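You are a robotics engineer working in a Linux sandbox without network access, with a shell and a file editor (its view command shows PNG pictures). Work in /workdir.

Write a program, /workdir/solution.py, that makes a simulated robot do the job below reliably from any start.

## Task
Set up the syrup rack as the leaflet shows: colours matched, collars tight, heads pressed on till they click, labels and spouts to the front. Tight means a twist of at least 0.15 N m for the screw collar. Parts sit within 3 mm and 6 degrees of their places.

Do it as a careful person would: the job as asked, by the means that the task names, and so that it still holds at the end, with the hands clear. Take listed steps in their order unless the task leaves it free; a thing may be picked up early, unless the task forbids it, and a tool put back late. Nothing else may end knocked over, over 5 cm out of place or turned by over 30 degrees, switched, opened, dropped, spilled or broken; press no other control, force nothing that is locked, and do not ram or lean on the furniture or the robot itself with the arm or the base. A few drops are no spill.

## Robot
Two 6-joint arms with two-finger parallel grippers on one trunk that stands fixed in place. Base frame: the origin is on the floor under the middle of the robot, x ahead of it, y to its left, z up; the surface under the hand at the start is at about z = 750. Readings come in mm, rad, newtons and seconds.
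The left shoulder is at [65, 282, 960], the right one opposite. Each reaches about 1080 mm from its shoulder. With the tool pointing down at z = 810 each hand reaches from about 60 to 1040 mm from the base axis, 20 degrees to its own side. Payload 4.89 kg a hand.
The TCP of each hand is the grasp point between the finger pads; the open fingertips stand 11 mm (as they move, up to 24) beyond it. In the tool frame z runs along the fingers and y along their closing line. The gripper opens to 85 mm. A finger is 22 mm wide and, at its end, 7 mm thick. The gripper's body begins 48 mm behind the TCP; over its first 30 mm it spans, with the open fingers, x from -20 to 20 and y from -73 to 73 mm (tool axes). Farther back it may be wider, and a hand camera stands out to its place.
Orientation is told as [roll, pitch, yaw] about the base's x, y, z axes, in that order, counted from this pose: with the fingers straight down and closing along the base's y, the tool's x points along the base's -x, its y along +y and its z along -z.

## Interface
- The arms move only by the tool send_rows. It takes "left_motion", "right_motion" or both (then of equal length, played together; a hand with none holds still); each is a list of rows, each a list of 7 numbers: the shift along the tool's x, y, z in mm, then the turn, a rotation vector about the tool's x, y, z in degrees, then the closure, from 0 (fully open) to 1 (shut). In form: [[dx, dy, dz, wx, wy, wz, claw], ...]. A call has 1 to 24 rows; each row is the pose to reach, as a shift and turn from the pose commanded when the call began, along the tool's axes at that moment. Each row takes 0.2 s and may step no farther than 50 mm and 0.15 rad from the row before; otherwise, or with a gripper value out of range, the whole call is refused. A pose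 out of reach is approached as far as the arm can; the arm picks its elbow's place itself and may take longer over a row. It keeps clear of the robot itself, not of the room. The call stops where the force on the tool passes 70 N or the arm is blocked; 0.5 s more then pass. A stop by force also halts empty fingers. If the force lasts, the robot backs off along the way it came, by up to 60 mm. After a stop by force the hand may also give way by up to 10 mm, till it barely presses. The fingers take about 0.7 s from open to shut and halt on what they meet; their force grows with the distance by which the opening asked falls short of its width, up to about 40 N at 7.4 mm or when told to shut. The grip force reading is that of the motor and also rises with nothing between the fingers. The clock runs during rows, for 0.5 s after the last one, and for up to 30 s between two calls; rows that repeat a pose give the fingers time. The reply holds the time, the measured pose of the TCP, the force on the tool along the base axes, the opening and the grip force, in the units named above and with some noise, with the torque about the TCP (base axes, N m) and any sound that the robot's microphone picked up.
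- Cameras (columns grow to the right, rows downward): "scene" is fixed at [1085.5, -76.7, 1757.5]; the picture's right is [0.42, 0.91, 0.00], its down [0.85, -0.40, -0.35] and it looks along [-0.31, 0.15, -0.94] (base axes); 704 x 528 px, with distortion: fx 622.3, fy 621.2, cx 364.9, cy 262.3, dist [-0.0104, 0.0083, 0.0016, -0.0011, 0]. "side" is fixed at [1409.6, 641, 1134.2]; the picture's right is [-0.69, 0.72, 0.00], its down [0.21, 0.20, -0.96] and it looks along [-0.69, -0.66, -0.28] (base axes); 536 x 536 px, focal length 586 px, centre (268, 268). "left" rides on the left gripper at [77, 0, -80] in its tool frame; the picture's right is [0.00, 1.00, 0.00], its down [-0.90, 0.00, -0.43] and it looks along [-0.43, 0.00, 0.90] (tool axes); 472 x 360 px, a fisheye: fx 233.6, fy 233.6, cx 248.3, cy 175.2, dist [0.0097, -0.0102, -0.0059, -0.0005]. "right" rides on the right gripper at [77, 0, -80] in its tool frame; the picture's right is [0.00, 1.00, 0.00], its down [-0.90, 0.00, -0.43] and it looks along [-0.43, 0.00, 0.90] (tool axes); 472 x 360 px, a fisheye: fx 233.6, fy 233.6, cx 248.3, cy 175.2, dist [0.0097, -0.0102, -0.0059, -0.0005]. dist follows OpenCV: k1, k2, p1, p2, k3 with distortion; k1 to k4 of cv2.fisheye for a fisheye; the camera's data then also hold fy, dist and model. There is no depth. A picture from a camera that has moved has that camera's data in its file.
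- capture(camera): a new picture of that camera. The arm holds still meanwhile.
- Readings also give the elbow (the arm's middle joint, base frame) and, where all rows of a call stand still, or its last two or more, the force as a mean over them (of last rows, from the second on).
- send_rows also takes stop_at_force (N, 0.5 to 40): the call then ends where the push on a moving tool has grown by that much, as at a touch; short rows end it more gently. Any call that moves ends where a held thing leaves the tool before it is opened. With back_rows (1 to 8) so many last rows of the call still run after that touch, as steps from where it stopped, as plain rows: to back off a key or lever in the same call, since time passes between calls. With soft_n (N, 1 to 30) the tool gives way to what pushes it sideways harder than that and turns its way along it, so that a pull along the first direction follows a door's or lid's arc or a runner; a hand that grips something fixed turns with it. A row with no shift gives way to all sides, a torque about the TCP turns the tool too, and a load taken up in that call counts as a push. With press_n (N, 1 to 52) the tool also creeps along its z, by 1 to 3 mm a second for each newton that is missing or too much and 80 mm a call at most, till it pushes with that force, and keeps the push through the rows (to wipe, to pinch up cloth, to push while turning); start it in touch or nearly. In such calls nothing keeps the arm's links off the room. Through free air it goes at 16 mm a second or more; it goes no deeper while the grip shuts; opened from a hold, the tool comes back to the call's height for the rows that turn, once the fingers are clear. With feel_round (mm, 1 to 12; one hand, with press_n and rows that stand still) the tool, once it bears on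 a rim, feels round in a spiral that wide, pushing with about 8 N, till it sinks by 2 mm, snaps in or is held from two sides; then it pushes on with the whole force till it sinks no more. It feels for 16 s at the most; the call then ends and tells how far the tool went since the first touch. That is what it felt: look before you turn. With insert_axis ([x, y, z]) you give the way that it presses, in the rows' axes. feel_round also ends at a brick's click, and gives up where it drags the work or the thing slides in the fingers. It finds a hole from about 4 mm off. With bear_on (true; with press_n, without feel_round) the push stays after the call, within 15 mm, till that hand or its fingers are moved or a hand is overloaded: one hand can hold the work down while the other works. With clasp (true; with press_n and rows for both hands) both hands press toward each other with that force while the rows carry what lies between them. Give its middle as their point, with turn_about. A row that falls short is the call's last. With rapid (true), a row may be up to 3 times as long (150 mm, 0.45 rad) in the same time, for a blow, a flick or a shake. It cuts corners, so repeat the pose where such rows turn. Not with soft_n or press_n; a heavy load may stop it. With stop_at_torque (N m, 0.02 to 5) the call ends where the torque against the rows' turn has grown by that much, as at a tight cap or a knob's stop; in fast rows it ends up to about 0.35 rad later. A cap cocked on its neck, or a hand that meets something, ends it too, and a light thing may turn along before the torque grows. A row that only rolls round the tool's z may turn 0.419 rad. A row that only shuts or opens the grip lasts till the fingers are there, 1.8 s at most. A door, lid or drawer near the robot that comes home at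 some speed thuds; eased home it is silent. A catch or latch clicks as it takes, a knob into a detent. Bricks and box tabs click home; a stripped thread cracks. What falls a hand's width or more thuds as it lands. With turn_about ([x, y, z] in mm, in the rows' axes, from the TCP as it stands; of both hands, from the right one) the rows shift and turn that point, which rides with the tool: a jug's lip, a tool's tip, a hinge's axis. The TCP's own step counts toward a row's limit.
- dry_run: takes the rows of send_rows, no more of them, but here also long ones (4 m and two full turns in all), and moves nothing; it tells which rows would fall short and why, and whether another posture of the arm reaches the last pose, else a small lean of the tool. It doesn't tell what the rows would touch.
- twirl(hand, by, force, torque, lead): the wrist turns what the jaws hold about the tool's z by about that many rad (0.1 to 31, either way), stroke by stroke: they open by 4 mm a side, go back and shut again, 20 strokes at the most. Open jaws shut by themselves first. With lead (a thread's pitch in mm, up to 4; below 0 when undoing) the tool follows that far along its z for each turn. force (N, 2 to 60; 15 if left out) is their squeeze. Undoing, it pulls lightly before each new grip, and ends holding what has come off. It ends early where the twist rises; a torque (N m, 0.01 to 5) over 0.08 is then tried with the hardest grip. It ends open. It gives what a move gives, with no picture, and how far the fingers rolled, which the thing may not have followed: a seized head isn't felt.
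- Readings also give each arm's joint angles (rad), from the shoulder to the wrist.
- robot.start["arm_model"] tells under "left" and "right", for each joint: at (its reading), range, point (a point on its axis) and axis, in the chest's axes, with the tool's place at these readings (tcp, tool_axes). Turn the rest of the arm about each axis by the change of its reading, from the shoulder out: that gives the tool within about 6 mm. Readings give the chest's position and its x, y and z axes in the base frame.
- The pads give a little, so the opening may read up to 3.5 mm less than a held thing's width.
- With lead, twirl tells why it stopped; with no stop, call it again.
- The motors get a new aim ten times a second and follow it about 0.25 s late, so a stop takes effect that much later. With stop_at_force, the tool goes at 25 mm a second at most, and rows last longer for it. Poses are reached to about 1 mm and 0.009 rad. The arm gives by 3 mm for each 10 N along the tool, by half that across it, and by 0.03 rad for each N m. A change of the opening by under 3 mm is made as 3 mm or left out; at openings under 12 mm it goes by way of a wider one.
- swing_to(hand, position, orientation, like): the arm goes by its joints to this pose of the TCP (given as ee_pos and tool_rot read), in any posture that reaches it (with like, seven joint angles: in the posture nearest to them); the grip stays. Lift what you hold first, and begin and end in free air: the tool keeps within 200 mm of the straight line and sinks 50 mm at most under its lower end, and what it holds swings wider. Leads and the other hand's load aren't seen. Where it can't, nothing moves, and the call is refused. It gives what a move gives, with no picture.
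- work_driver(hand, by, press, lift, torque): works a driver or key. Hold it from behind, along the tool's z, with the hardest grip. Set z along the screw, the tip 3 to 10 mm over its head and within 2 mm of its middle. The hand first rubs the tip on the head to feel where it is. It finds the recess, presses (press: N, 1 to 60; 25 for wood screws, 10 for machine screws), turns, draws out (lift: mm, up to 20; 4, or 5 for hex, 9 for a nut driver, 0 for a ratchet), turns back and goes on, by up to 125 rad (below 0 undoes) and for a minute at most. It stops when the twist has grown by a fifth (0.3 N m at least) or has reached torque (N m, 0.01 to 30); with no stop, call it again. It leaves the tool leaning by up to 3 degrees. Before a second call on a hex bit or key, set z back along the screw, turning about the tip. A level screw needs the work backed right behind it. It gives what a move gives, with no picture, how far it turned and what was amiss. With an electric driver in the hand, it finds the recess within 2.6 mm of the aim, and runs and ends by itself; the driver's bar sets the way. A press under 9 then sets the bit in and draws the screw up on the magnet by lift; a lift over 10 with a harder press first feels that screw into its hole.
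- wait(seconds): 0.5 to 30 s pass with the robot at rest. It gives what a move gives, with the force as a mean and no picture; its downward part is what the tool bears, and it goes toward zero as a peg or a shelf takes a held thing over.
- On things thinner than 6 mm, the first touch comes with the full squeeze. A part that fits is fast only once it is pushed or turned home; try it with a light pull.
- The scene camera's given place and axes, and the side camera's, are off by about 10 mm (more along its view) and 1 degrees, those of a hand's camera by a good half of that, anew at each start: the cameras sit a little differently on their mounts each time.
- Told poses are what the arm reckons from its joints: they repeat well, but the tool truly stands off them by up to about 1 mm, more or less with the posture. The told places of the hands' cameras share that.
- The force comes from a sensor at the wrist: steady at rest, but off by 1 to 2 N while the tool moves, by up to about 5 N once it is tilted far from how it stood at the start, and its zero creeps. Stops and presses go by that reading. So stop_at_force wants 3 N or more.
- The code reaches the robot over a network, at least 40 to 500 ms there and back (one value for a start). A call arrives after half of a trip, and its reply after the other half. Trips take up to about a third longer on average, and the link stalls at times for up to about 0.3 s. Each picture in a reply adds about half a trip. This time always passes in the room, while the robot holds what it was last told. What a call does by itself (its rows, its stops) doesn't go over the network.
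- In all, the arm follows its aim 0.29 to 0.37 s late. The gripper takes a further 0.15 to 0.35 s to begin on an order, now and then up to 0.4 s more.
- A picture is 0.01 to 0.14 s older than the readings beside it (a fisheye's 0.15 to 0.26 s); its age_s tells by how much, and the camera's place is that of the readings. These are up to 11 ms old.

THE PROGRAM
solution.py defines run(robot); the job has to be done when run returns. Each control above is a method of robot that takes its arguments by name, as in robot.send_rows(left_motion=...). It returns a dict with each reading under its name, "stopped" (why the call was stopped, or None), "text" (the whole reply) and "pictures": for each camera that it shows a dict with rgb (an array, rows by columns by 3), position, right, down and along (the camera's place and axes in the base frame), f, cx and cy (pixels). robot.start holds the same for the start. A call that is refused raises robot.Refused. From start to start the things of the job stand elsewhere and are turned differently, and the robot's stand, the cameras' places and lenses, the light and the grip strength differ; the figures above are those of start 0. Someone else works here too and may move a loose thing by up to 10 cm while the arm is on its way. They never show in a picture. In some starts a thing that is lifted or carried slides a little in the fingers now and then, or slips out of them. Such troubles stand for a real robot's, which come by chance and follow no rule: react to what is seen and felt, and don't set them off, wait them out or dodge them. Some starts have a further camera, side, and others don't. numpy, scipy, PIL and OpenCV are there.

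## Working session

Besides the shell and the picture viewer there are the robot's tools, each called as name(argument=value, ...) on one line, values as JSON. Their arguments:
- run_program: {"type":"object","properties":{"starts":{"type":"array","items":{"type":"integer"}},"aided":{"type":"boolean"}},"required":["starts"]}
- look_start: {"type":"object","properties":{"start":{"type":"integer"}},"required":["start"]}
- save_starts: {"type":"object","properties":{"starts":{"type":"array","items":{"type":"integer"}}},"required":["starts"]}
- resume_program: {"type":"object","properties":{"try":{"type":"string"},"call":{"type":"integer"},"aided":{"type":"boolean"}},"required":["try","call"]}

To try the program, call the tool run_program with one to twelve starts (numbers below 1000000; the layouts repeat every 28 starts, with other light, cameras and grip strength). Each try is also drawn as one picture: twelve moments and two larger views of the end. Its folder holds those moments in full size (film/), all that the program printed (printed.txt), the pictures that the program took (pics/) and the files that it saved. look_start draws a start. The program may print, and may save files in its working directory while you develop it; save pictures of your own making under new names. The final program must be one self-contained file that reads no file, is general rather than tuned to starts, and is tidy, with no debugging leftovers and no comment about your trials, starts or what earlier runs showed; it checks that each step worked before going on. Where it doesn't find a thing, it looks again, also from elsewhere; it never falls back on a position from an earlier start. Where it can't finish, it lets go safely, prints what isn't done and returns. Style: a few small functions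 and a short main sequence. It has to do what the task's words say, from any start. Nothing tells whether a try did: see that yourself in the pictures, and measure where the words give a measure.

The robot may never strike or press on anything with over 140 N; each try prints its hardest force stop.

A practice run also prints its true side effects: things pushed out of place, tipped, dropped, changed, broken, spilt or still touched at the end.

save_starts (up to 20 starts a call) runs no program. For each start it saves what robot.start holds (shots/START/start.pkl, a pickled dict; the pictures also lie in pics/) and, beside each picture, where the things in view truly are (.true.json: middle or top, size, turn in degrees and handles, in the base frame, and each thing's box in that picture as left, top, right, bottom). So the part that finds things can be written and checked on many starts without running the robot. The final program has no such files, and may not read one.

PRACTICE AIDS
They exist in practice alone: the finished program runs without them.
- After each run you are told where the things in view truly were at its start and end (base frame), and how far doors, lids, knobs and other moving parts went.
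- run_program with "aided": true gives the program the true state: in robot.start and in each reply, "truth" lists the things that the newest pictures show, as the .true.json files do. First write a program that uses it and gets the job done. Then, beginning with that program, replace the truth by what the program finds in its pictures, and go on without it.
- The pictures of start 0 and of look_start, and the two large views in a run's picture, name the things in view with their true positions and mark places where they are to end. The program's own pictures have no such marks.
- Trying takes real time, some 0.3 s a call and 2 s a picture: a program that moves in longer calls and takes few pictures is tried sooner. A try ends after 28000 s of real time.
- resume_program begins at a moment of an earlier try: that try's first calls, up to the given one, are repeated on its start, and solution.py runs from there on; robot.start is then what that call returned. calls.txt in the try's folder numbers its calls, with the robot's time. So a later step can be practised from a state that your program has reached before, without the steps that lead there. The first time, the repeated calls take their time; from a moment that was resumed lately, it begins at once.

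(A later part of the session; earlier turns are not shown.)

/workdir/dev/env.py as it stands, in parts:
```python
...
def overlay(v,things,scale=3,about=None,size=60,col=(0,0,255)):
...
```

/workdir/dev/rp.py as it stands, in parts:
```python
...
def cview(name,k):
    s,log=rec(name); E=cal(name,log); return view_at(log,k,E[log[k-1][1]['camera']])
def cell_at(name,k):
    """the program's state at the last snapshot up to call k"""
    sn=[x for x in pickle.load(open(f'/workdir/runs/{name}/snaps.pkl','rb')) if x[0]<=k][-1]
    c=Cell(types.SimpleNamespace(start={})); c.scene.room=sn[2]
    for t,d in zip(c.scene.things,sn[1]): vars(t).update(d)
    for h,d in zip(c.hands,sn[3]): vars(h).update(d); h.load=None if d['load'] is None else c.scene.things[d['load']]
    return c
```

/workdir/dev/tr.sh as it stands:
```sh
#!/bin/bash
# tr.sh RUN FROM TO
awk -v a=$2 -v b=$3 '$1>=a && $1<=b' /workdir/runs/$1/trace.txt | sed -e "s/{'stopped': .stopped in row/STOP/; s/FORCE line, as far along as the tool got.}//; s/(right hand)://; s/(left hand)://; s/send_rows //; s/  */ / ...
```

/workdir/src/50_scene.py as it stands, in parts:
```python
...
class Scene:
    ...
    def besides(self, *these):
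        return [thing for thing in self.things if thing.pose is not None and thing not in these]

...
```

run_program(starts=[56,59,63,66,67,68,70,71,75,77,78,79], aided=true)

```text
start 56: the program ran to its end; ended at 1034 s after 393 calls; force stops 0; side effects: none; picture: runs/015_start56/film.png
truly, at the start (base frame, mm): syrup rack middle [838.0, -17.0, 768.0], turned 161.0 degrees; vanilla flask middle [895.0, -273.0, 825.0], turned 0.0 degrees; cream pump middle [745.0, 260.0, 840.0], turned 90.0 degrees; caramel flask middle [638.0, -237.0, 817.0], turned 85.0 degrees; orange pump middle [745.0, 332.0, 840.0], turned 90.0 degrees; mint flask middle [809.0, -236.0, 825.0], turned 16.0 degrees; green pump middle [745.0, 188.0, 840.0], turned 90.0 degrees; screw collar middle [915.0, 188.0, 766.0], turned 90.0 degrees; cream pump head middle [844.0, 332.0, 768.0], turned 90.0 degrees; screw collar middle [915.0, 260.0, 766.0], turned 90.0 degrees; orange pump head middle [844.0, 188.0, 768.0], turned 90.0 degrees; screw collar middle [915.0, 332.0, 766.0], turned 90.0 degrees; green pump head middle [844.0, 260.0, 768.0], turned 90.0 degrees; leaflet middle [546.0, -7.0, 883.0], turned 89.0 degrees; coffee cup middle [520.0, 289.0, 784.0], turned 178.0 degrees; wooden tray middle [518.0, -391.0, 757.0], turned 91.0 degrees
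truly, at the end (base frame, mm): syrup rack middle [766.0, -30.0, 768.0], turned -127.0 degrees; vanilla flask middle [809.0, 27.0, 827.0], turned -125.0 degrees; cream pump middle [809.0, 27.0, 858.0], turned 27.0 degrees; caramel flask middle [765.0, -30.0, 827.0], turned -127.0 degrees; orange pump middle [765.0, -30.0, 858.0], turned -37.0 degrees; mint flask middle [722.0, -88.0, 827.0], turned -127.0 degrees; green pump middle [723.0, -88.0, 858.0], turned -4.0 degrees; screw collar middle [722.0, -88.0, 892.0], turned 128.0 degrees; cream pump head middle [798.0, 35.0, 939.0], turned -126.0 degrees; screw collar middle [765.0, -30.0, 892.0], turned 126.0 degrees; orange pump head middle [754.0, -22.0, 939.0], turned -127.0 degrees; screw collar middle [809.0, 27.0, 892.0], turned 131.0 degrees; green pump head middle [712.0, -80.0, 939.0], turned -127.0 degrees; saucer middle [564.0, 453.0, 761.0], turned -79.0 degrees; wooden tray middle [518.0, -391.0, 757.0], turned 91.0 degrees; cloth napkin middle [385.0, 329.0, 752.0], its own corners [[336.0, 390.0, 751.0], [330.0, 376.0, 753.0], [335.0, 378.0, 753.0], [336.0, 383.0, 755.0]], 28% lying open

start 59: the program ran to its end; ended at 1359 s after 531 calls; force stops 0; side effects: none; picture: runs/015_start59/film.png
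truly, at the start (base frame, mm): syrup rack middle [769.0, -99.0, 768.0], turned 17.0 degrees; vanilla flask middle [817.0, -289.0, 825.0], turned 167.0 degrees; cream pump middle [695.0, 160.0, 840.0], turned 90.0 degrees; caramel flask middle [696.0, -479.0, 775.0], turned -88.0 degrees; orange pump middle [695.0, 232.0, 840.0], turned 90.0 degrees; mint flask middle [798.0, -487.0, 775.0], turned 98.0 degrees; green pump middle [695.0, 88.0, 840.0], turned 90.0 degrees; screw collar middle [865.0, 88.0, 766.0], turned 90.0 degrees; cream pump head middle [794.0, 232.0, 768.0], turned 90.0 degrees; screw collar middle [865.0, 160.0, 766.0], turned 90.0 degrees; orange pump head middle [794.0, 88.0, 768.0], turned 90.0 degrees; screw collar middle [865.0, 232.0, 766.0], turned 90.0 degrees; green pump head middle [804.0, 179.0, 768.0], turned 175.0 degrees; leaflet middle [503.0, -125.0, 883.0], turned 93.0 degrees; narrow draining board middle [780.0, -340.0, 753.0], turned 88.0 degrees; coffee cup middle [476.0, 185.0, 784.0], turned -175.0 degrees
truly, at the end (base frame, mm): syrup rack middle [730.0, -99.0, 768.0], turned 53.0 degrees; vanilla flask middle [686.0, -157.0, 827.0], turned 52.0 degrees; cream pump middle [685.0, -157.0, 858.0], turned 91.0 degrees; caramel flask middle [729.0, -98.0, 827.0], turned 53.0 degrees; orange pump middle [729.0, -98.0, 858.0], turned 126.0 degrees; mint flask middle [773.0, -41.0, 827.0], turned 52.0 degrees; green pump middle [773.0, -41.0, 858.0], turned 134.0 degrees; screw collar middle [773.0, -41.0, 892.0], turned -44.0 degrees; cream pump head middle [696.0, -165.0, 939.0], turned 52.0 degrees; screw collar middle [729.0, -98.0, 892.0], turned -55.0 degrees; orange pump head middle [740.0, -106.0, 939.0], turned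 52.0 degrees; screw collar middle [686.0, -157.0, 892.0], turned 54.0 degrees; green pump head middle [784.0, -50.0, 939.0], turned 52.0 degrees; wooden tray middle [417.0, -513.0, 757.0], turned 93.0 degrees; saucer middle [523.0, 362.0, 761.0], turned -95.0 degrees
45 the orange flask is not where it was
62 the fingers did not get the orange flask
80 the fingers did not get the orange flask
122 the green flask has shifted
327 the orange flask is not where it was
329 the orange flask is not where it was
331 the orange flask is not where it was
333 the orange flask is not where it was
335 the orange flask is not where it was
354 the green flask is not where it was
370 the green flask is not where it was
386 the green flask is not where it was
410 the green flask is not where it was
412 the green flask is not where it was

start 63: the program ran to its end; ended at 1396 s after 490 calls; force stops 0; side effects: syrup head caramel is still touched; picture: runs/015_start63/film.png
truly, at the start (base frame, mm): syrup rack middle [791.0, 74.0, 768.0], turned 90.0 degrees; vanilla flask middle [894.0, -173.0, 825.0], turned 54.0 degrees; cream pump middle [695.0, 360.0, 840.0], turned 90.0 degrees; caramel flask middle [675.0, -193.0, 825.0], turned -90.0 degrees; orange pump middle [695.0, 432.0, 840.0], turned 90.0 degrees; mint flask middle [729.0, -286.0, 775.0], turned 69.0 degrees; green pump middle [695.0, 288.0, 840.0], turned 90.0 degrees; screw collar middle [865.0, 288.0, 766.0], turned 90.0 degrees; cream pump head middle [790.0, 448.0, 768.0], turned -140.0 degrees; screw collar middle [865.0, 360.0, 766.0], turned 90.0 degrees; orange pump head middle [794.0, 288.0, 768.0], turned 90.0 degrees; screw collar middle [877.0, 437.0, 766.0], turned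 35.0 degrees; green pump head middle [799.0, 364.0, 768.0], turned -45.0 degrees; coffee cup middle [459.0, 388.0, 784.0], turned -178.0 degrees; leaflet middle [513.0, 104.0, 883.0], turned 91.0 degrees; saucer middle [456.0, 540.0, 761.0], turned -85.0 degrees
truly, at the end (base frame, mm): syrup rack middle [761.0, 46.0, 768.0], turned 99.0 degrees; vanilla flask middle [772.0, -25.0, 827.0], turned 100.0 degrees; cream pump middle [772.0, -25.0, 858.0], turned -162.0 degrees; caramel flask middle [760.0, 47.0, 827.0], turned 100.0 degrees; orange pump middle [760.0, 46.0, 858.0], turned -139.0 degrees; mint flask middle [750.0, 117.0, 827.0], turned 100.0 degrees; green pump middle [749.0, 117.0, 858.0], turned -165.0 degrees; screw collar middle [750.0, 117.0, 892.0], turned -3.0 degrees; cream pump head middle [786.0, -23.0, 939.0], turned 97.0 degrees; screw collar middle [760.0, 47.0, 892.0], turned -1.0 degrees; orange pump head middle [773.0, 49.0, 998.0], turned 97.0 degrees; screw collar middle [772.0, -25.0, 892.0], turned -67.0 degrees; green pump head middle [799.0, 364.0, 768.0], turned -45.0 degrees; leaflet middle [513.0, 104.0, 883.0], turned 91.0 degrees; narrow draining board middle [774.0, -149.0, 753.0], turned 88.0 degrees; wide draining board middle [779.0, 359.0, 814.0], turned 90.0 degrees
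79 the fingers did not get the rack
388 the orange flask is not where it was
405 the orange flask is not where it was
422 the orange flask is not where it was
439 the orange flask is not where it was
456 the orange flask is not where it was
473 the orange flask is not where it was
490 the orange flask is not where it was
490 Not done: gave up

start 66: the program ran to its end; ended at 1470 s after 489 calls; force stops 0; side effects: syrup head caramel is still touched; picture: runs/015_start66/film.png
truly, at the start (base frame, mm): syrup rack middle [850.0, 93.0, 768.0], turned 37.0 degrees; vanilla flask middle [923.0, -77.0, 823.0], turned 141.0 degrees; cream pump middle [745.0, 360.0, 840.0], turned 90.0 degrees; caramel flask middle [959.0, -187.0, 825.0], turned -99.0 degrees; orange pump middle [745.0, 432.0, 840.0], turned 90.0 degrees; mint flask middle [827.0, -287.0, 775.0], turned -177.0 degrees; green pump middle [745.0, 288.0, 840.0], turned 90.0 degrees; screw collar middle [915.0, 288.0, 766.0], turned 90.0 degrees; cream pump head middle [844.0, 432.0, 768.0], turned 90.0 degrees; screw collar middle [915.0, 360.0, 766.0], turned 90.0 degrees; orange pump head middle [844.0, 288.0, 768.0], turned 90.0 degrees; screw collar middle [915.0, 432.0, 766.0], turned 90.0 degrees; green pump head middle [836.0, 354.0, 768.0], turned -22.0 degrees; coffee cup middle [518.0, 381.0, 784.0], turned -179.0 degrees; saucer middle [521.0, 566.0, 761.0], turned -62.0 degrees; leaflet middle [571.0, 99.0, 883.0], turned 88.0 degrees
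truly, at the end (base frame, mm): syrup rack middle [737.0, 60.0, 768.0], turned 91.0 degrees; vanilla flask middle [738.0, -12.0, 827.0], turned 92.0 degrees; cream pump middle [738.0, -12.0, 858.0], turned -148.0 degrees; caramel flask middle [736.0, 59.0, 827.0], turned 91.0 degrees; orange pump middle [736.0, 59.0, 858.0], turned -160.0 degrees; mint flask middle [734.0, 132.0, 827.0], turned 91.0 degrees; green pump middle [735.0, 132.0, 858.0], turned -171.0 degrees; screw collar middle [734.0, 132.0, 892.0], turned -9.0 degrees; cream pump head middle [751.0, -12.0, 939.0], turned 90.0 degrees; screw collar middle [736.0, 59.0, 892.0], turned -18.0 degrees; orange pump head middle [752.0, 59.0, 1000.0], turned 90.0 degrees; screw collar middle [738.0, -12.0, 892.0], turned -9.0 degrees; green pump head middle [835.0, 352.0, 768.0], turned -22.0 degrees; leaflet middle [571.0, 99.0, 883.0], turned 88.0 degrees; narrow draining board middle [832.0, -140.0, 753.0], turned 84.0 degrees; wide draining board middle [830.0, 358.0, 814.0], turned 90.0 degrees
388 the orange flask is not where it was
405 the orange flask is not where it was
422 the orange flask is not where it was
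439 the orange flask is not where it was
455 the orange flask is not where it was
472 the orange flask is not where it was
489 the orange flask is not where it was
489 Not done: gave up

start 67: the program ran to its end; ended at 1860 s after 691 calls; force stops 0; side effects: none; picture: runs/015_start67/film.png
truly, at the start (base frame, mm): syrup rack middle [728.0, -5.0, 768.0], turned 88.0 degrees; vanilla flask middle [814.0, -247.0, 825.0], turned 93.0 degrees; cream pump middle [645.0, 260.0, 840.0], turned 90.0 degrees; caramel flask middle [736.0, -318.0, 824.0], turned 125.0 degrees; orange pump middle [645.0, 332.0, 840.0], turned 90.0 degrees; mint flask middle [651.0, -116.0, 775.0], turned -152.0 degrees; green pump middle [645.0, 188.0, 840.0], turned 90.0 degrees; screw collar middle [815.0, 188.0, 766.0], turned 90.0 degrees; cream pump head middle [732.0, 331.0, 768.0], turned 128.0 degrees; screw collar middle [815.0, 260.0, 766.0], turned 90.0 degrees; orange pump head middle [744.0, 188.0, 768.0], turned 90.0 degrees; screw collar middle [815.0, 332.0, 766.0], turned 90.0 degrees; green pump head middle [744.0, 260.0, 768.0], turned 90.0 degrees; leaflet middle [453.0, -15.0, 883.0], turned 89.0 degrees; coffee cup middle [426.0, 283.0, 784.0], turned 179.0 degrees; narrow draining board middle [724.0, -251.0, 753.0], turned 93.0 degrees
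truly, at the end (base frame, mm): syrup rack middle [727.0, -5.0, 768.0], turned 88.0 degrees; vanilla flask middle [725.0, -77.0, 827.0], turned 87.0 degrees; cream pump middle [725.0, -76.0, 858.0], turned 176.0 degrees; caramel flask middle [728.0, -5.0, 827.0], turned 89.0 degrees; orange pump middle [728.0, -5.0, 858.0], turned -168.0 degrees; mint flask middle [730.0, 68.0, 827.0], turned 88.0 degrees; green pump middle [730.0, 68.0, 858.0], turned 171.0 degrees; screw collar middle [730.0, 68.0, 892.0], turned -27.0 degrees; cream pump head middle [738.0, -77.0, 939.0], turned 87.0 degrees; screw collar middle [725.0, -77.0, 892.0], turned -17.0 degrees; orange pump head middle [742.0, -7.0, 939.0], turned 85.0 degrees; screw collar middle [728.0, -5.0, 892.0], turned -28.0 degrees; green pump head middle [744.0, 67.0, 939.0], turned 85.0 degrees; saucer middle [462.0, 462.0, 761.0], turned -69.0 degrees; wooden tray middle [404.0, -405.0, 757.0], turned 94.0 degrees; coffee cup middle [424.0, 282.0, 784.0], turned 178.0 degrees
160 there is no pocket under the green flask
192 there is no pocket under the green flask
399 the fingers did not get the cream head
443 the cream head is nowhere to be seen
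461 the fingers did not get the cream head
472 the cream head is not where it was
521 the orange flask is not where it was
537 the orange flask is not where it was
553 the orange flask is not where it was
569 the orange flask is not where it was
585 the orange flask is not where it was
642 the green flask is not where it was

start 68: the program ran to its end; ended at 1376 s after 443 calls; force stops 0; side effects: none; picture: runs/015_start68/film.png
truly, at the start (base frame, mm): syrup rack middle [716.0, 62.0, 768.0], turned 174.0 degrees; vanilla flask middle [592.0, -323.0, 775.0], turned -125.0 degrees; cream pump middle [645.0, 310.0, 840.0], turned 90.0 degrees; caramel flask middle [711.0, -148.0, 825.0], turned -142.0 degrees; orange pump middle [645.0, 382.0, 840.0], turned 90.0 degrees; mint flask middle [746.0, -333.0, 775.0], turned 95.0 degrees; green pump middle [645.0, 238.0, 840.0], turned 90.0 degrees; screw collar middle [815.0, 238.0, 766.0], turned 90.0 degrees; cream pump head middle [718.0, 370.0, 768.0], turned -108.0 degrees; screw collar middle [815.0, 310.0, 766.0], turned 90.0 degrees; orange pump head middle [744.0, 238.0, 768.0], turned 90.0 degrees; screw collar middle [815.0, 382.0, 766.0], turned 90.0 degrees; green pump head middle [744.0, 310.0, 768.0], turned 90.0 degrees; leaflet middle [457.0, 20.0, 883.0], turned 87.0 degrees; coffee cup middle [415.0, 338.0, 784.0], turned 175.0 degrees; saucer middle [455.0, 516.0, 761.0], turned -117.0 degrees
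truly, at the end (base frame, mm): syrup rack middle [716.0, 62.0, 768.0], turned 174.0 degrees; vanilla flask middle [788.0, 54.0, 827.0], turned 175.0 degrees; cream pump middle [788.0, 54.0, 858.0], turned -103.0 degrees; caramel flask middle [716.0, 62.0, 827.0], turned 174.0 degrees; orange pump middle [716.0, 61.0, 858.0], turned -90.0 degrees; mint flask middle [645.0, 69.0, 827.0], turned 174.0 degrees; green pump middle [645.0, 69.0, 858.0], turned -87.0 degrees; screw collar middle [645.0, 69.0, 892.0], turned 67.0 degrees; cream pump head middle [789.0, 67.0, 939.0], turned 173.0 degrees; screw collar middle [788.0, 54.0, 892.0], turned 67.0 degrees; orange pump head middle [717.0, 75.0, 939.0], turned 173.0 degrees; screw collar middle [716.0, 62.0, 892.0], turned 66.0 degrees; green pump head middle [646.0, 83.0, 939.0], turned 174.0 degrees; saucer middle [455.0, 516.0, 761.0], turned -117.0 degrees; coffee cup middle [415.0, 338.0, 784.0], turned 175.0 degrees; wooden tray middle [429.0, -369.0, 757.0], turned 92.0 degrees
173 the orange pump is not where it was
366 the green flask is not where it was
387 the green flask is not where it was
409 the green flask is not where it was

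start 70: the program ran to its end; ended at 1673 s after 699 calls; force stops 0; side effects: syrup head caramel is still touched; picture: runs/015_start70/film.png
truly, at the start (base frame, mm): syrup rack middle [719.0, 36.0, 768.0], turned -9.0 degrees; vanilla flask middle [709.0, -56.0, 788.0], turned -96.0 degrees; cream pump middle [645.0, 310.0, 840.0], turned 90.0 degrees; caramel flask middle [532.0, -178.0, 818.0], turned 176.0 degrees; orange pump middle [645.0, 382.0, 840.0], turned 90.0 degrees; mint flask middle [673.0, -329.0, 775.0], turned 69.0 degrees; green pump middle [645.0, 238.0, 840.0], turned 90.0 degrees; screw collar middle [815.0, 238.0, 766.0], turned 90.0 degrees; cream pump head middle [744.0, 382.0, 768.0], turned 90.0 degrees; screw collar middle [815.0, 310.0, 766.0], turned 90.0 degrees; orange pump head middle [744.0, 238.0, 768.0], turned 90.0 degrees; screw collar middle [830.0, 391.0, 766.0], turned 108.0 degrees; green pump head middle [744.0, 310.0, 768.0], turned 90.0 degrees; leaflet middle [440.0, 50.0, 883.0], turned 90.0 degrees; wide draining board middle [730.0, 310.0, 814.0], turned 90.0 degrees; narrow draining board middle [720.0, -190.0, 753.0], turned 90.0 degrees
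truly, at the end (base frame, mm): syrup rack middle [719.0, 36.0, 768.0], turned -9.0 degrees; vanilla flask middle [649.0, 47.0, 827.0], turned -9.0 degrees; cream pump middle [649.0, 46.0, 858.0], turned 79.0 degrees; caramel flask middle [718.0, 37.0, 887.0], turned -15.0 degrees; orange pump middle [718.0, 37.0, 918.0], turned 68.0 degrees; mint flask middle [789.0, 25.0, 827.0], turned -8.0 degrees; green pump middle [789.0, 25.0, 858.0], turned 75.0 degrees; screw collar middle [789.0, 25.0, 892.0], turned -117.0 degrees; cream pump head middle [647.0, 33.0, 939.0], turned -9.0 degrees; screw collar middle [718.0, 37.0, 952.0], turned -122.0 degrees; orange pump head middle [715.0, 22.0, 1000.0], turned -10.0 degrees; screw collar middle [649.0, 47.0, 892.0], turned -94.0 degrees; green pump head middle [743.0, 309.0, 768.0], turned 92.0 degrees; leaflet middle [440.0, 50.0, 883.0], turned 90.0 degrees; narrow draining board middle [720.0, -190.0, 753.0], turned 90.0 degrees; wide draining board middle [730.0, 309.0, 814.0], turned 90.0 degrees
354 the orange flask is not where it was
364 the orange head has shifted
484 the orange head does not go into its place
613 the orange head does not go into its place
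682 the orange flask is not where it was
699 the collar is not where it was
699 Not done: gave up

start 71: the program ran to its end; ended at 1164 s after 436 calls; force stops 0; side effects: syrup head caramel is still touched; picture: runs/015_start71/film.png
truly, at the start (base frame, mm): syrup rack middle [700.0, -23.0, 768.0], turned -7.0 degrees; vanilla flask middle [688.0, -104.0, 797.0], turned -97.0 degrees; cream pump middle [645.0, 260.0, 840.0], turned 90.0 degrees; caramel flask middle [623.0, -274.0, 825.0], turned 69.0 degrees; orange pump middle [645.0, 332.0, 840.0], turned 90.0 degrees; mint flask middle [718.0, -273.0, 825.0], turned -156.0 degrees; green pump middle [645.0, 188.0, 840.0], turned 90.0 degrees; screw collar middle [815.0, 188.0, 766.0], turned 90.0 degrees; cream pump head middle [744.0, 332.0, 768.0], turned 90.0 degrees; screw collar middle [815.0, 260.0, 766.0], turned 90.0 degrees; orange pump head middle [744.0, 188.0, 768.0], turned 90.0 degrees; screw collar middle [815.0, 332.0, 766.0], turned 90.0 degrees; green pump head middle [744.0, 260.0, 768.0], turned 90.0 degrees; leaflet middle [440.0, 0.0, 883.0], turned 90.0 degrees; coffee cup middle [419.0, 292.0, 784.0], turned 177.0 degrees; saucer middle [425.0, 459.0, 761.0], turned -76.0 degrees
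truly, at the end (base frame, mm): syrup rack middle [700.0, -23.0, 768.0], turned -7.0 degrees; vanilla flask middle [629.0, -14.0, 827.0], turned -7.0 degrees; cream pump middle [629.0, -14.0, 858.0], turned 84.0 degrees; caramel flask middle [700.0, -24.0, 827.0], turned -6.0 degrees; orange pump middle [700.0, -24.0, 858.0], turned 76.0 degrees; mint flask middle [771.0, -33.0, 827.0], turned -6.0 degrees; green pump middle [771.0, -32.0, 858.0], turned 92.0 degrees; screw collar middle [771.0, -33.0, 892.0], turned -109.0 degrees; cream pump head middle [628.0, -28.0, 939.0], turned -5.0 degrees; screw collar middle [700.0, -24.0, 892.0], turned -120.0 degrees; orange pump head middle [702.0, -35.0, 998.0], turned -17.0 degrees; screw collar middle [629.0, -14.0, 892.0], turned -104.0 degrees; green pump head middle [745.0, 255.0, 768.0], turned 90.0 degrees; leaflet middle [440.0, 0.0, 883.0], turned 90.0 degrees; narrow draining board middle [722.0, -241.0, 753.0], turned 91.0 degrees; wide draining board middle [731.0, 255.0, 814.0], turned 90.0 degrees
311 the orange flask is not where it was
332 the orange flask is not where it was
353 the orange flask is not where it was
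374 the orange flask is not where it was
395 the orange flask is not where it was
416 the orange flask is not where it was
436 the orange flask is not where it was
436 Not done: gave up

start 75: the program ran to its end; ended at 1690 s after 645 calls; force stops 0; side effects: none; picture: runs/015_start75/film.png
truly, at the start (base frame, mm): syrup rack middle [721.0, -2.0, 768.0], turned -47.0 degrees; vanilla flask middle [808.0, -230.0, 825.0], turned 87.0 degrees; cream pump middle [645.0, 260.0, 840.0], turned 90.0 degrees; caramel flask middle [665.0, -304.0, 825.0], turned 48.0 degrees; orange pump middle [645.0, 332.0, 840.0], turned 90.0 degrees; mint flask middle [788.0, -156.0, 785.0], turned 128.0 degrees; green pump middle [645.0, 188.0, 840.0], turned 90.0 degrees; screw collar middle [815.0, 188.0, 766.0], turned 90.0 degrees; cream pump head middle [744.0, 332.0, 768.0], turned 90.0 degrees; screw collar middle [815.0, 260.0, 766.0], turned 90.0 degrees; orange pump head middle [744.0, 188.0, 768.0], turned 90.0 degrees; screw collar middle [815.0, 332.0, 766.0], turned 90.0 degrees; green pump head middle [744.0, 260.0, 768.0], turned 90.0 degrees; wide draining board middle [730.0, 260.0, 814.0], turned 90.0 degrees; leaflet middle [447.0, -19.0, 883.0], turned 89.0 degrees; coffee cup middle [452.0, 283.0, 784.0], turned -176.0 degrees
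truly, at the end (base frame, mm): syrup rack middle [721.0, -2.0, 768.0], turned -48.0 degrees; vanilla flask middle [673.0, 51.0, 827.0], turned -48.0 degrees; cream pump middle [673.0, 51.0, 858.0], turned 26.0 degrees; caramel flask middle [720.0, -2.0, 827.0], turned -47.0 degrees; orange pump middle [720.0, -2.0, 858.0], turned 52.0 degrees; mint flask middle [770.0, -55.0, 827.0], turned -49.0 degrees; green pump middle [770.0, -55.0, 858.0], turned 63.0 degrees; screw collar middle [770.0, -55.0, 892.0], turned -159.0 degrees; cream pump head middle [663.0, 41.0, 939.0], turned -45.0 degrees; screw collar middle [673.0, 51.0, 892.0], turned -157.0 degrees; orange pump head middle [793.0, 213.0, 768.0], turned -96.0 degrees; screw collar middle [720.0, -2.0, 892.0], turned -157.0 degrees; green pump head middle [745.0, 259.0, 768.0], turned 90.0 degrees; wide draining board middle [731.0, 259.0, 814.0], turned 90.0 degrees; coffee cup middle [452.0, 283.0, 784.0], turned -176.0 degrees; wooden tray middle [381.0, -410.0, 757.0], turned 88.0 degrees
52 the fingers did not get the green flask
147 there is no pocket under the green flask
301 the collar slipped out of the fingers
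455 the orange flask is not where it was
465 the orange head has shifted
475 the orange head slipped out of the fingers
488 the orange head has shifted
610 the orange head does not go into its place
627 the orange head slipped out of the fingers
645 the fingers did not get the orange head
645 Not done: gave up

start 77: the program ran to its end; ended at 1118 s after 429 calls; force stops 0; side effects: none; picture: runs/015_start77/film.png
truly, at the start (base frame, mm): syrup rack middle [727.0, -102.0, 768.0], turned 73.0 degrees; vanilla flask middle [899.0, -345.0, 825.0], turned -172.0 degrees; cream pump middle [695.0, 160.0, 840.0], turned 90.0 degrees; caramel flask middle [718.0, -310.0, 825.0], turned 132.0 degrees; orange pump middle [695.0, 232.0, 840.0], turned 90.0 degrees; mint flask middle [801.0, -478.0, 775.0], turned -5.0 degrees; green pump middle [695.0, 88.0, 840.0], turned 90.0 degrees; screw collar middle [865.0, 88.0, 766.0], turned 90.0 degrees; cream pump head middle [804.0, 217.0, 768.0], turned 36.0 degrees; screw collar middle [865.0, 160.0, 766.0], turned 90.0 degrees; orange pump head middle [794.0, 88.0, 768.0], turned 90.0 degrees; screw collar middle [865.0, 232.0, 766.0], turned 90.0 degrees; green pump head middle [794.0, 160.0, 768.0], turned 90.0 degrees; coffee cup middle [452.0, 192.0, 784.0], turned -177.0 degrees; narrow draining board middle [782.0, -332.0, 753.0], turned 93.0 degrees; leaflet middle [515.0, -119.0, 883.0], turned 89.0 degrees
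truly, at the end (base frame, mm): syrup rack middle [720.0, -95.0, 768.0], turned 61.0 degrees; vanilla flask middle [684.0, -157.0, 827.0], turned 60.0 degrees; cream pump middle [685.0, -157.0, 858.0], turned -86.0 degrees; caramel flask middle [720.0, -94.0, 827.0], turned 62.0 degrees; orange pump middle [720.0, -94.0, 858.0], turned 163.0 degrees; mint flask middle [754.0, -32.0, 827.0], turned 63.0 degrees; green pump middle [755.0, -31.0, 858.0], turned 147.0 degrees; screw collar middle [684.0, -157.0, 892.0], turned -49.0 degrees; cream pump head middle [696.0, -164.0, 939.0], turned 59.0 degrees; screw collar middle [754.0, -32.0, 892.0], turned -44.0 degrees; orange pump head middle [732.0, -101.0, 939.0], turned 61.0 degrees; screw collar middle [720.0, -94.0, 892.0], turned -41.0 degrees; green pump head middle [767.0, -38.0, 939.0], turned 60.0 degrees; wooden tray middle [476.0, -525.0, 757.0], turned 93.0 degrees; saucer middle [554.0, 370.0, 761.0], turned -93.0 degrees
132 there is no pocket under the orange flask
389 the green flask is not where it was

start 78: the program ran to its end; ended at 1056 s after 346 calls; force stops 0; side effects: none; picture: runs/015_start78/film.png
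truly, at the start (base frame, mm): syrup rack middle [783.0, 89.0, 768.0], turned 107.0 degrees; vanilla flask middle [922.0, -157.0, 825.0], turned -92.0 degrees; cream pump middle [745.0, 360.0, 840.0], turned 90.0 degrees; caramel flask middle [678.0, -278.0, 775.0], turned 91.0 degrees; orange pump middle [745.0, 432.0, 840.0], turned 90.0 degrees; mint flask middle [771.0, -41.0, 808.0], turned -25.0 degrees; green pump middle [745.0, 288.0, 840.0], turned 90.0 degrees; screw collar middle [915.0, 288.0, 766.0], turned 90.0 degrees; cream pump head middle [856.0, 455.0, 768.0], turned 127.0 degrees; screw collar middle [915.0, 360.0, 766.0], turned 90.0 degrees; orange pump head middle [844.0, 288.0, 768.0], turned 90.0 degrees; screw collar middle [915.0, 432.0, 766.0], turned 90.0 degrees; green pump head middle [844.0, 360.0, 768.0], turned 90.0 degrees; leaflet middle [540.0, 100.0, 883.0], turned 90.0 degrees; coffee cup middle [531.0, 389.0, 784.0], turned 177.0 degrees; saucer middle [544.0, 541.0, 761.0], turned -88.0 degrees
truly, at the end (base frame, mm): syrup rack middle [759.0, 62.0, 768.0], turned 108.0 degrees; vanilla flask middle [781.0, -7.0, 827.0], turned 108.0 degrees; cream pump middle [780.0, -7.0, 858.0], turned -133.0 degrees; caramel flask middle [760.0, 62.0, 827.0], turned 108.0 degrees; orange pump middle [760.0, 61.0, 858.0], turned -149.0 degrees; mint flask middle [737.0, 131.0, 827.0], turned 107.0 degrees; green pump middle [737.0, 130.0, 858.0], turned -169.0 degrees; screw collar middle [737.0, 131.0, 892.0], turned 5.0 degrees; cream pump head middle [906.0, 355.0, 768.0], turned -57.0 degrees; screw collar middle [760.0, 62.0, 892.0], turned -13.0 degrees; orange pump head middle [844.0, 288.0, 768.0], turned 90.0 degrees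; screw collar middle [781.0, -7.0, 892.0], turned -5.0 degrees; green pump head middle [844.0, 356.0, 768.0], turned 73.0 degrees; leaflet middle [540.0, 100.0, 883.0], turned 90.0 degrees; narrow draining board middle [797.0, -144.0, 753.0], turned 86.0 degrees; cloth napkin middle [385.0, 429.0, 752.0], its own corners [[336.0, 490.0, 751.0], [330.0, 476.0, 753.0], [335.0, 478.0, 753.0], [336.0, 483.0, 755.0]], 28% lying open
321 the cream head slipped out of the fingers
346 no hand has a free grip on the cream head
346 no hand has a free grip on the cream head
346 no hand has a free grip on the cream head
346 no hand has a free grip on the cream head
346 no hand has a free grip on the cream head
346 no hand has a free grip on the cream head
346 Not done: gave up

start 79: the program ran to its end; ended at 1236 s after 466 calls; force stops 0; side effects: tray was pushed out of place; picture: runs/015_start79/film.png
truly, at the start (base frame, mm): syrup rack middle [785.0, -12.0, 768.0], turned -161.0 degrees; vanilla flask middle [959.0, -439.0, 775.0], turned -84.0 degrees; cream pump middle [745.0, 210.0, 840.0], turned 90.0 degrees; caramel flask middle [729.0, -143.0, 787.0], turned 104.0 degrees; orange pump middle [745.0, 282.0, 840.0], turned 90.0 degrees; mint flask middle [879.0, -341.0, 825.0], turned -165.0 degrees; green pump middle [745.0, 138.0, 840.0], turned 90.0 degrees; screw collar middle [915.0, 138.0, 766.0], turned 90.0 degrees; cream pump head middle [844.0, 282.0, 768.0], turned 90.0 degrees; screw collar middle [915.0, 210.0, 766.0], turned 90.0 degrees; orange pump head middle [844.0, 138.0, 768.0], turned 90.0 degrees; screw collar middle [915.0, 282.0, 766.0], turned 90.0 degrees; green pump head middle [844.0, 210.0, 768.0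], turned 90.0 degrees; leaflet middle [540.0, -50.0, 883.0], turned 90.0 degrees; coffee cup middle [506.0, 240.0, 784.0], turned -180.0 degrees; saucer middle [530.0, 423.0, 761.0], turned -83.0 degrees
truly, at the end (base frame, mm): syrup rack middle [752.0, -29.0, 768.0], turned -131.0 degrees; vanilla flask middle [800.0, 25.0, 827.0], turned -130.0 degrees; cream pump middle [799.0, 25.0, 858.0], turned -34.0 degrees; caramel flask middle [752.0, -29.0, 827.0], turned -131.0 degrees; orange pump middle [753.0, -29.0, 858.0], turned -42.0 degrees; mint flask middle [705.0, -84.0, 827.0], turned -130.0 degrees; green pump middle [705.0, -84.0, 858.0], turned -43.0 degrees; screw collar middle [705.0, -84.0, 892.0], turned 129.0 degrees; cream pump head middle [789.0, 34.0, 939.0], turned -130.0 degrees; screw collar middle [752.0, -29.0, 892.0], turned 138.0 degrees; orange pump head middle [850.0, 142.0, 765.0], turned 102.0 degrees; screw collar middle [800.0, 25.0, 892.0], turned 131.0 degrees; green pump head middle [841.0, 198.0, 768.0], turned 71.0 degrees; wooden tray middle [637.0, -493.0, 757.0], turned 131.0 degrees; narrow draining board middle [820.0, -290.0, 753.0], turned 90.0 degrees; leaflet middle [540.0, -50.0, 883.0], turned 90.0 degrees
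345 the orange flask is not where it was
363 the orange flask is not where it was
371 the orange head is not where it was
405 the fingers did not get the orange head
427 the fingers did not get the orange head
448 the fingers did not get the orange head
466 the fingers did not get the orange head
466 Not done: gave up
```

```bash
cd /workdir && dev/tr.sh 015_start63 345 425 200; echo; grep -h '!!' runs/015_start63/trace.txt | cut -c1-200
```

```text
347 lower left (772.1 -25.0 938.5 h98.5 t0.0) 15.66 -1.66 -> 11.28 (772.0 -25.3 949.8 h98.2 t0.1) err[ 1.9 -0.3 -50.2] h99.0 t1
350 lower left (772.1 -26.8 938.5 h98.5 t0.0) 14.28 -1.66 -> 11.68 (772.1 -26.8 950.2 h98.2 t0.4) err[ 2. -1.8 -49.8] h99.0 t1
353 lower left (769.6 -24.2 938.5 h98.5 t0.0) 14.68 -1.66 -> 12.58 (770.0 -23.7 951.1 h98.2 t0.1) err[ -0.1 1.3 -48.9] h99.0 t1
355 lower left (769.6 -27.6 938.5 h98.5 t0.0) 15.58 -1.66 -> 12.68 (769.7 -27.8 951.2 h98.7 t0.1) err[ -0.4 -2.7 -48.8] h99.0 t1
358 lower left (771.6 -24.2 938.5 h98.5 t0.0) 15.66 -1.66 -> 12.88 (772.0 -24.0 951.4 h98.2 t0.4) err[ 1.9 1. -48.6] h99.0 t1
361 lower left (771.6 -27.6 938.5 h98.5 t0.0) 15.66 -1.66 -> 12.48 (770.8 -26.9 951.0 h98.7 t0.0) err[ 0.7 -1.8 -49. ] h99.0 t1
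364 lower left (768.6 -25.9 938.5 h98.5 t0.0) 15.48 -1.66 -> 12.68 (768.2 -25.5 951.2 h98.2 t0.1) err[ -1.9 -0.5 -48.8] h99.0 t1
367 lower left (772.6 -25.9 938.5 h98.5 t0.0) 15.66 -1.66 -> 9.98 (772.1 -25.8 948.5 h98.2 t0.1) err[ 2. -0.8 -51.5] h99.0 t1
368 check_hold left -> 0.40 (772.1 -25.9 948.6 h97.8 t0.1) err[ 1. -1. 0.5] h96.0 t1 hold [ 0.28 0.69 21.25 0.2 -0.07 88.73]
370 * saf40 [772.6, -25.4, 960.3] F [-3.0, 1.7, 34.2] T [0.11, 0.11, 0.02] w 24.8 {'heard': 'snap'}
377 confirm left cream head -> 0.71 (771.7 -25.9 938.5 h98.2 t0.0) err[-0.4 -0.9 -0.5] h97.0 t1
377 press_head -> True
377 press_head orange
377 plan orange head -> left (0.0 -0.0 22.0 h-62.0 t180.0) (759.8 45.4 938.5 h98.5 t0.0) (779.7 287.1 768.5 h89.2 t0.0) err[ 0.7 -1.1 0.5] h90.0 t0
379 confirm left orange head -> 0.76 (779.0 287.3 768.5 h90.3 t0.0) err[-0. -0.7 0.5] h90.0 t0
385 check_hold left -> 0.53 (779.1 287.0 768.5 h90.5 t0.0) err[ 0.1 -0.9 0.5] h90.0 t0 hold [ 0.02 0.42 21.4 0.13 -0.24 117.52]
386 take orange head -> left (759.8 45.4 938.5 h98.5 t0.0) (779.1 287.1 804.1 h90.6 t0.0) err[ 0.1 -0.8 36.1] h90.0 t0
388 check_hold left -> 0.61 (761.0 45.0 997.9 h99.4 t0.3) err[-0.2 -0.7 -0.1] h98.0 t0 hold [ 0.12 -0.02 21.13 0.12 -0.26 116.79]
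388 confirm left orange flask -> (759.3 44.9 826.5 h96.9 t0.0) UNSURE err[-0.7 -2.1 -0.5] h100.0 t0
388 PRINT the orange flask is not where it was
388 set_down left (779.1 287.0 768.5 h90.5 t0.0)
392 lower left (779.1 287.0 768.5 h90.5 t0.0) 18 12 -> 0.27 (779.2 287.6 768.8 h90.3 t0.4) err[ 18.2 239.7 -229.3] h98.0 t0
394 press_head orange
394 plan orange head -> left (0.0 -0.0 22.0 h-62.0 t180.0) (759.8 45.4 938.5 h98.5 t0.0) (779.1 287.0 768.5 h90.5 t0.0) err[ 18.1 239.1 -229.5] h98.0 t0
396 confirm left orange head -> 0.76 (779.2 287.6 768.5 h89.3 t0.0) err[ 0.2 -0.6 0.5] h89.0 t0
402 check_hold left -> 0.58 (779.4 287.6 768.5 h90.3 t0.0) err[ 0.4 -0.4 0.5] h89.0 t0 hold [ 0.28 0.34 22.19 -0.25 -0.16 117.02]
403 take orange head -> left (759.8 45.4 938.5 h98.5 t0.0) (779.6 287.6 803.5 h90.3 t0.0) err[ 0.6 -0.4 35.5] h89.0 t0
405 check_hold left -> 0.60 (759.3 45.9 999.3 h98.7 t0.2) err[0.1 0. 0.2] h97.0 t0 hold [ 0.38 0.58 22.04 -0.26 -0.17 116.64]
405 confirm left orange flask -> (759.3 44.9 826.5 h96.9 t0.0) UNSURE err[-0.7 -2.1 -0.5] h100.0 t0
405 PRINT the orange flask is not where it was
405 set_down left (779.4 287.6 768.5 h90.3 t0.0)
409 lower left (779.4 287.6 768.5 h90.3 t0.0) 18 12 -> 0.15 (779.3 287.1 768.7 h90.3 t0.4) err[ 20.3 239.2 -230.4] h97.0 t0
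411 press_head orange
411 plan orange head -> left (0.0 -0.0 22.0 h-62.0 t180.0) (759.8 45.4 938.5 h98.5 t0.0) (779.4 287.6 768.5 h90.3 t0.0) err[ 20.4 239.6 -230.5] h97.0 t0
413 confirm left orange head -> 0.76 (778.8 287.2 768.5 h89.1 t0.0) err[-0.2 -1.1 0.5] h89.0 t0
419 check_hold left -> 0.55 (779.5 286.3 768.5 h90.1 t0.0) err[ 0.5 -0.7 0.5] h89.0 t0 hold [ -0.05 0.36 21.39 -0.1 0.09 116.84]
420 take orange head -> left (759.8 45.4 938.5 h98.5 t0.0) (779.5 286.2 803.8 h90.1 t0.0) err[ 0.5 -0.8 35.8] h89.0 t0
422 check_hold left -> 0.58 (759.1 45.7 997.7 h98.9 t0.3) err[-0.1 -0.2 -0.2] h98.0 t0 hold [ 0.06 0.01 21.26 -0.11 0.07 116.23]
422 confirm left orange flask -> (759.3 44.9 826.5 h96.9 t0.0) UNSURE err[-0.7 -2.1 -0.5] h100.0 t0
422 PRINT the orange flask is not where it was
422 set_down left (779.5 286.3 768.5 h90.1 t0.0)

 73  !! MOVED syrup rack [791.  74. 768.] -> [848.  55. 768.] yaw 90.0 87.0 tilt 0 0 in tool [ 1.4 35.4 94.3] [-56.6  14.9  80.1]
270  !! MOVED screw collar1 [760.  46. 896.] -> [760.  47. 892.] yaw -171.0 -1.0 tilt 0 0 in tool [-0.6 -0.9 16.7] [ 1.9  1.  17. ]
427  !! MOVED orange pump head [793. 287. 776.] -> [793. 288. 768.] yaw 89.0 89.0 tilt 0 0 in tool [12.3  6.  21.5] [12.7  5.1 29.8]
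461  !! MOVED orange pump head [793. 287. 777.] -> [793. 288. 768.] yaw 88.0 90.0 tilt 0 0 in tool [11.8  5.6 21.6] [12.3  4.7 30.7]
```

```bash
cd /workdir && cat > /tmp/v.py <<'EOF'
exec(open('/workdir/dev/rp.py').read())
ims=[]
for run,k in [('015_start63',388),('015_start66',388),('015_start71',311),('015_start68',366)]:
    v=cview(run,k); c=cell_at(run,k)
    ims.append(overlay(v,[t for t in c.scene.besides() if t.kind in('flask','pump','collar','head')],2,None))
cv2.imwrite('view/a.png',np.vstack([np.hstack(ims[:2]),np.hstack(ims[2:])]))
EOF
python3 /tmp/v.py
```

```text
(no output)
```

View /workdir/view/a.png

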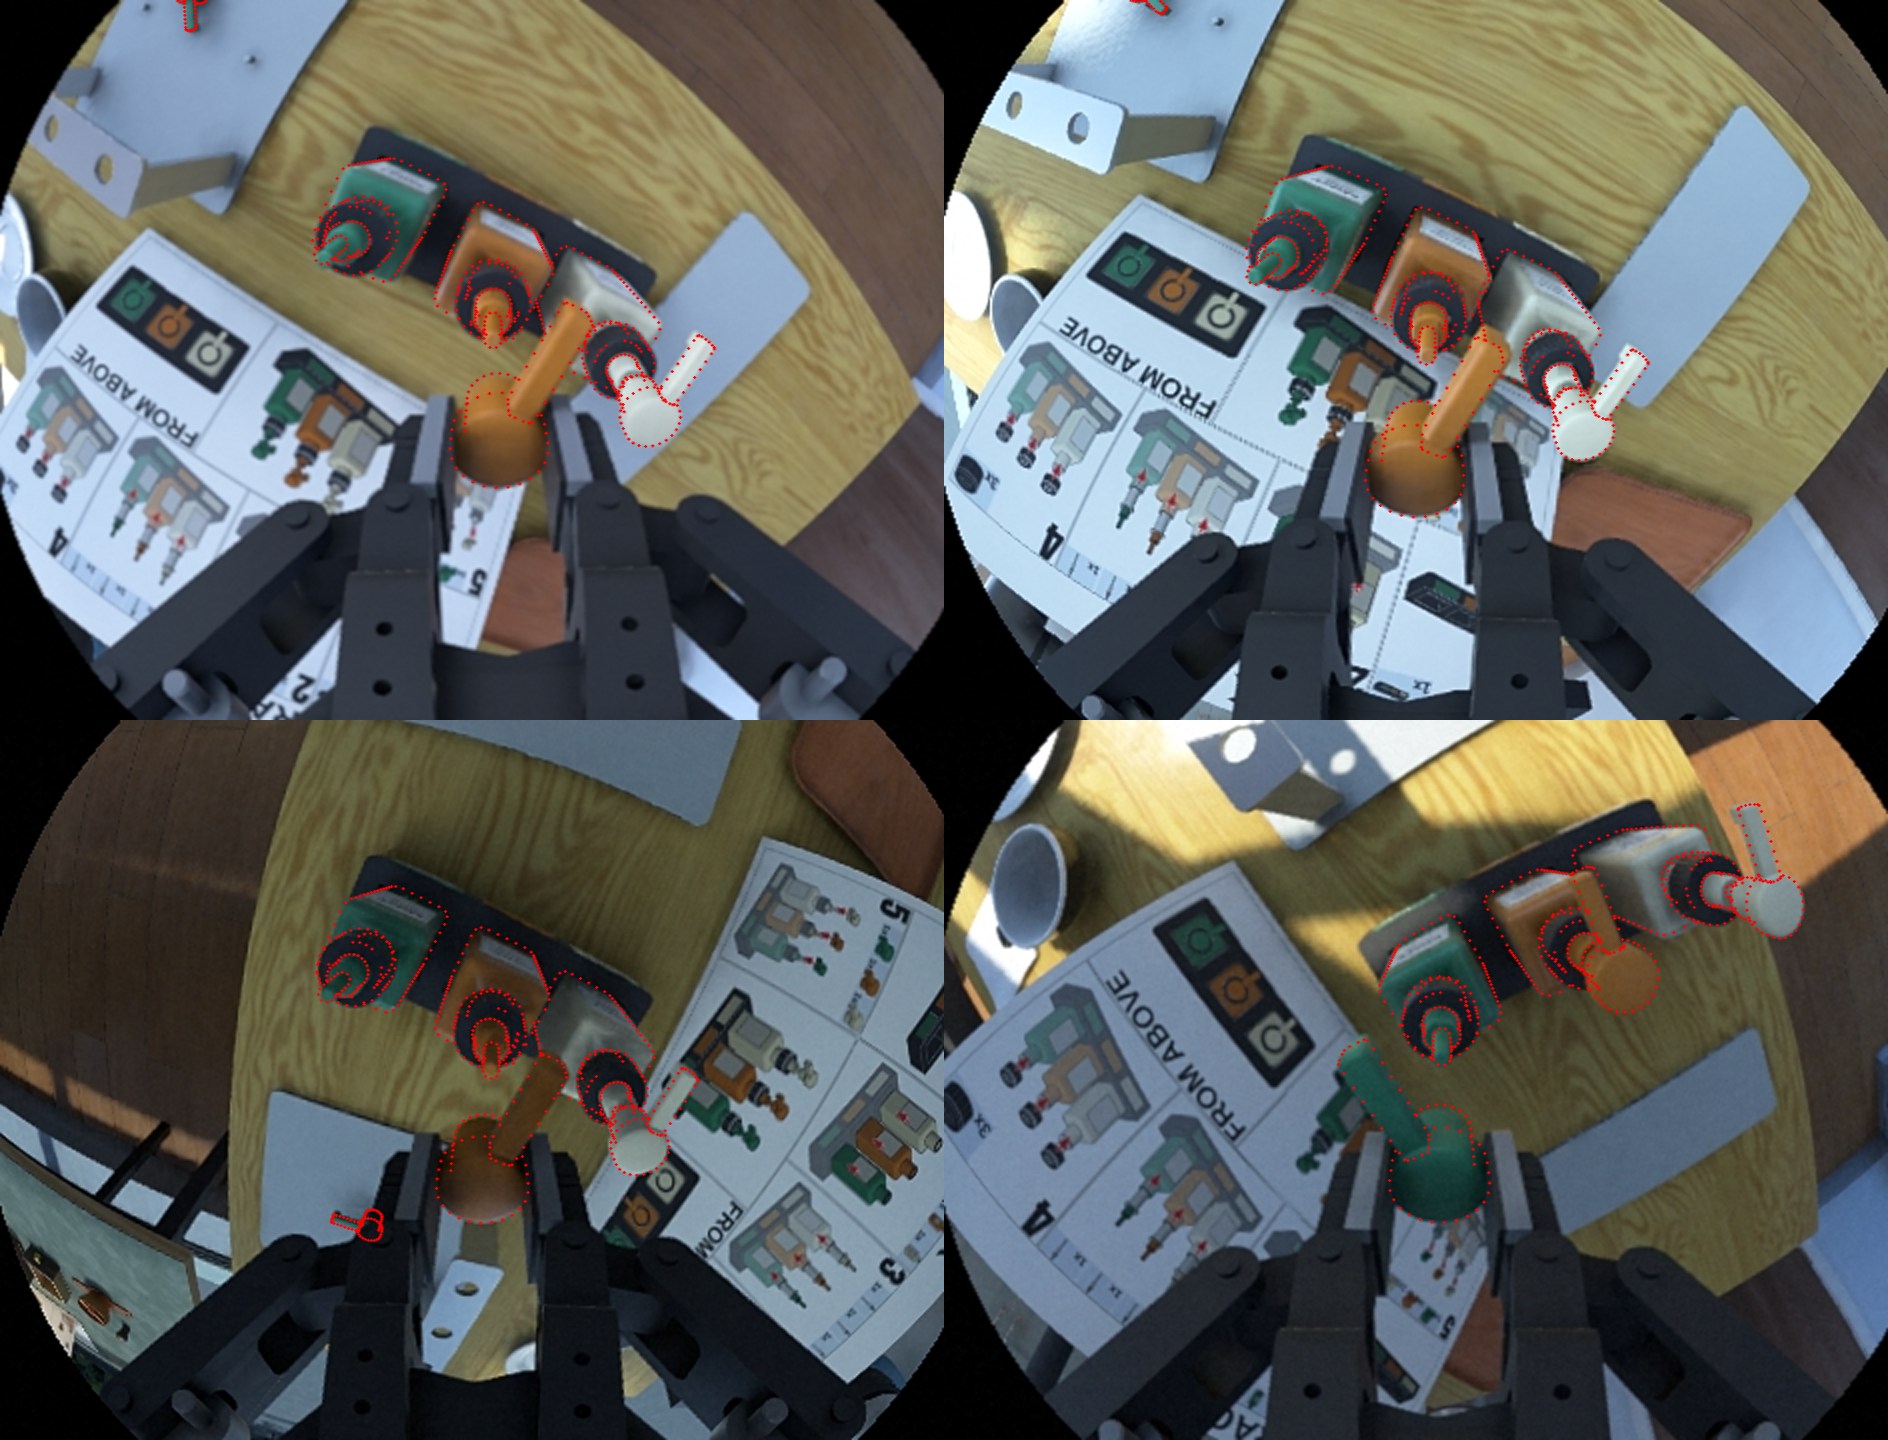

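```bash
cd /workdir && grep -n -A22 'def press_head' /tmp/src_v1/90_job.py; for r in runs/015_*; do echo "== $r"; grep -E 'press_head|lower .*93[0-9]\.[0-9] h|saf40|stop_at_force.: 40' $r/trace.txt | awk '/press_head [a-z]/{printf "\n%s:", $3} /lower/{for(i=1;i<=NF;i++) if($i=="->") printf " %.1f", $(i+1)} /snap/{printf " SNAP"}'; echo; done
```

```text
158:def press_head(cell, colour):
159-    head = cell.scene.heads[colour]
160-    hand, goal = bring(cell, head, colour, 60, [np.eye(4)])
161-    height = lower(hand, goal, 18, 6)
162-    hand.feel(shift(z=-30) @ hand.pose, 40, 2)
163-    leave(hand, head)
164-    head.pose, head.home = goal, True
165-    return True
166-
167-
168-def persist(step, *arguments):
169-    for _ in range(4):
170-        try:
171-            if step(*arguments):
172-                return
173-        except Trouble as trouble:
174-            print(trouble)
175-            if any(hand.load for hand in arguments[0].hands):
176-                raise
177-    raise Trouble("gave up")
178-
179-
180-def run(robot):
== runs/015_start56
 10.3 10.3 10.4 6.5 SNAP 10.6 7.8 SNAP 10.8 7.0 SNAP
== runs/015_start59
 10.9 8.1 SNAP 11.4 11.2 11.7 10.2 11.3 9.7 11.2 11.2 11.2 8.8 SNAP 11.2 10.2 7.3 SNAP
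== runs/015_start63
 12.7 12.7 12.7 12.7 12.6 12.7 12.8 10.2 12.7 12.6 12.4 12.7 11.3 11.7 12.6 12.7 12.9 12.5 12.7 10.0 SNAP
== runs/015_start66
 12.4 11.3 12.2 12.2 9.2 SNAP
== runs/015_start67
 12.3 8.8 SNAP 9.4 8.6 8.2 8.4 9.7 9.4 6.5 SNAP 9.9 8.7 8.8 8.9 9.9 9.0 6.4 SNAP
== runs/015_start68
 11.3 8.6 SNAP 11.2 8.2 SNAP 10.8 7.2 SNAP
== runs/015_start70
 11.8 10.6 11.7 8.9 SNAP 2.4 2.7 2.9 2.7 2.9 2.5 2.7 3.2 2.9 2.4 2.7 2.1 3.0 2.8 2.7 2.2 3.2 2.4 2.3 3.1 2.9 3.0 1.8 2.1 2.8 2.0 3.0 2.7 3.0 2.2 3.2 2.8 2.9 1.7 3.0 2.2 2.5 3.1 13.1 12.8 12.8 12.6 12.8 12.3 12.8 12.5 13.0 12.1 13.0 13.1 12.6 12.3 13.1 12.3 12.8 11.9 13.1 12.4 13.1 13.0 11.8 11.9 13.0 12.6 12.4 11.7 13.1 13.2 12.7 11.8 13.1 12.2 12.7 11.7 13.2 11.7 10.3 9.8 10.3 9.7 10.1 9.9 9.7 10.0 10.6 6.1 0.3
== runs/015_start71
 13.1 12.9 13.2 10.3 SNAP
== runs/015_start75
 14.8 14.7 14.6 14.9 14.7 14.7 14.7 14.8 14.9 14.8 14.8 12.4 14.7 14.8 14.8 15.0 14.9 14.9 14.0 14.8 14.7 14.8 14.8 14.9 14.8 14.9 14.9 14.9 12.4 12.2 SNAP 9.3 8.8 9.0 9.1 8.4 8.9 9.4 8.6 8.8 9.2 9.2 9.5 8.5 8.8 9.0 9.1 8.6 8.8 9.4 8.7 8.7 8.5 9.2 9.4 9.1 9.4 8.2 8.6 9.3 9.6 8.4 8.4 9.1 9.4 7.8 8.9 9.5 7.7
== runs/015_start77
 11.4 11.4 8.3 SNAP 12.5 9.6 SNAP 11.8 11.8 11.8 11.8 8.6 SNAP
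== runs/015_start78

== runs/015_start79
 10.7 8.0 SNAP
```

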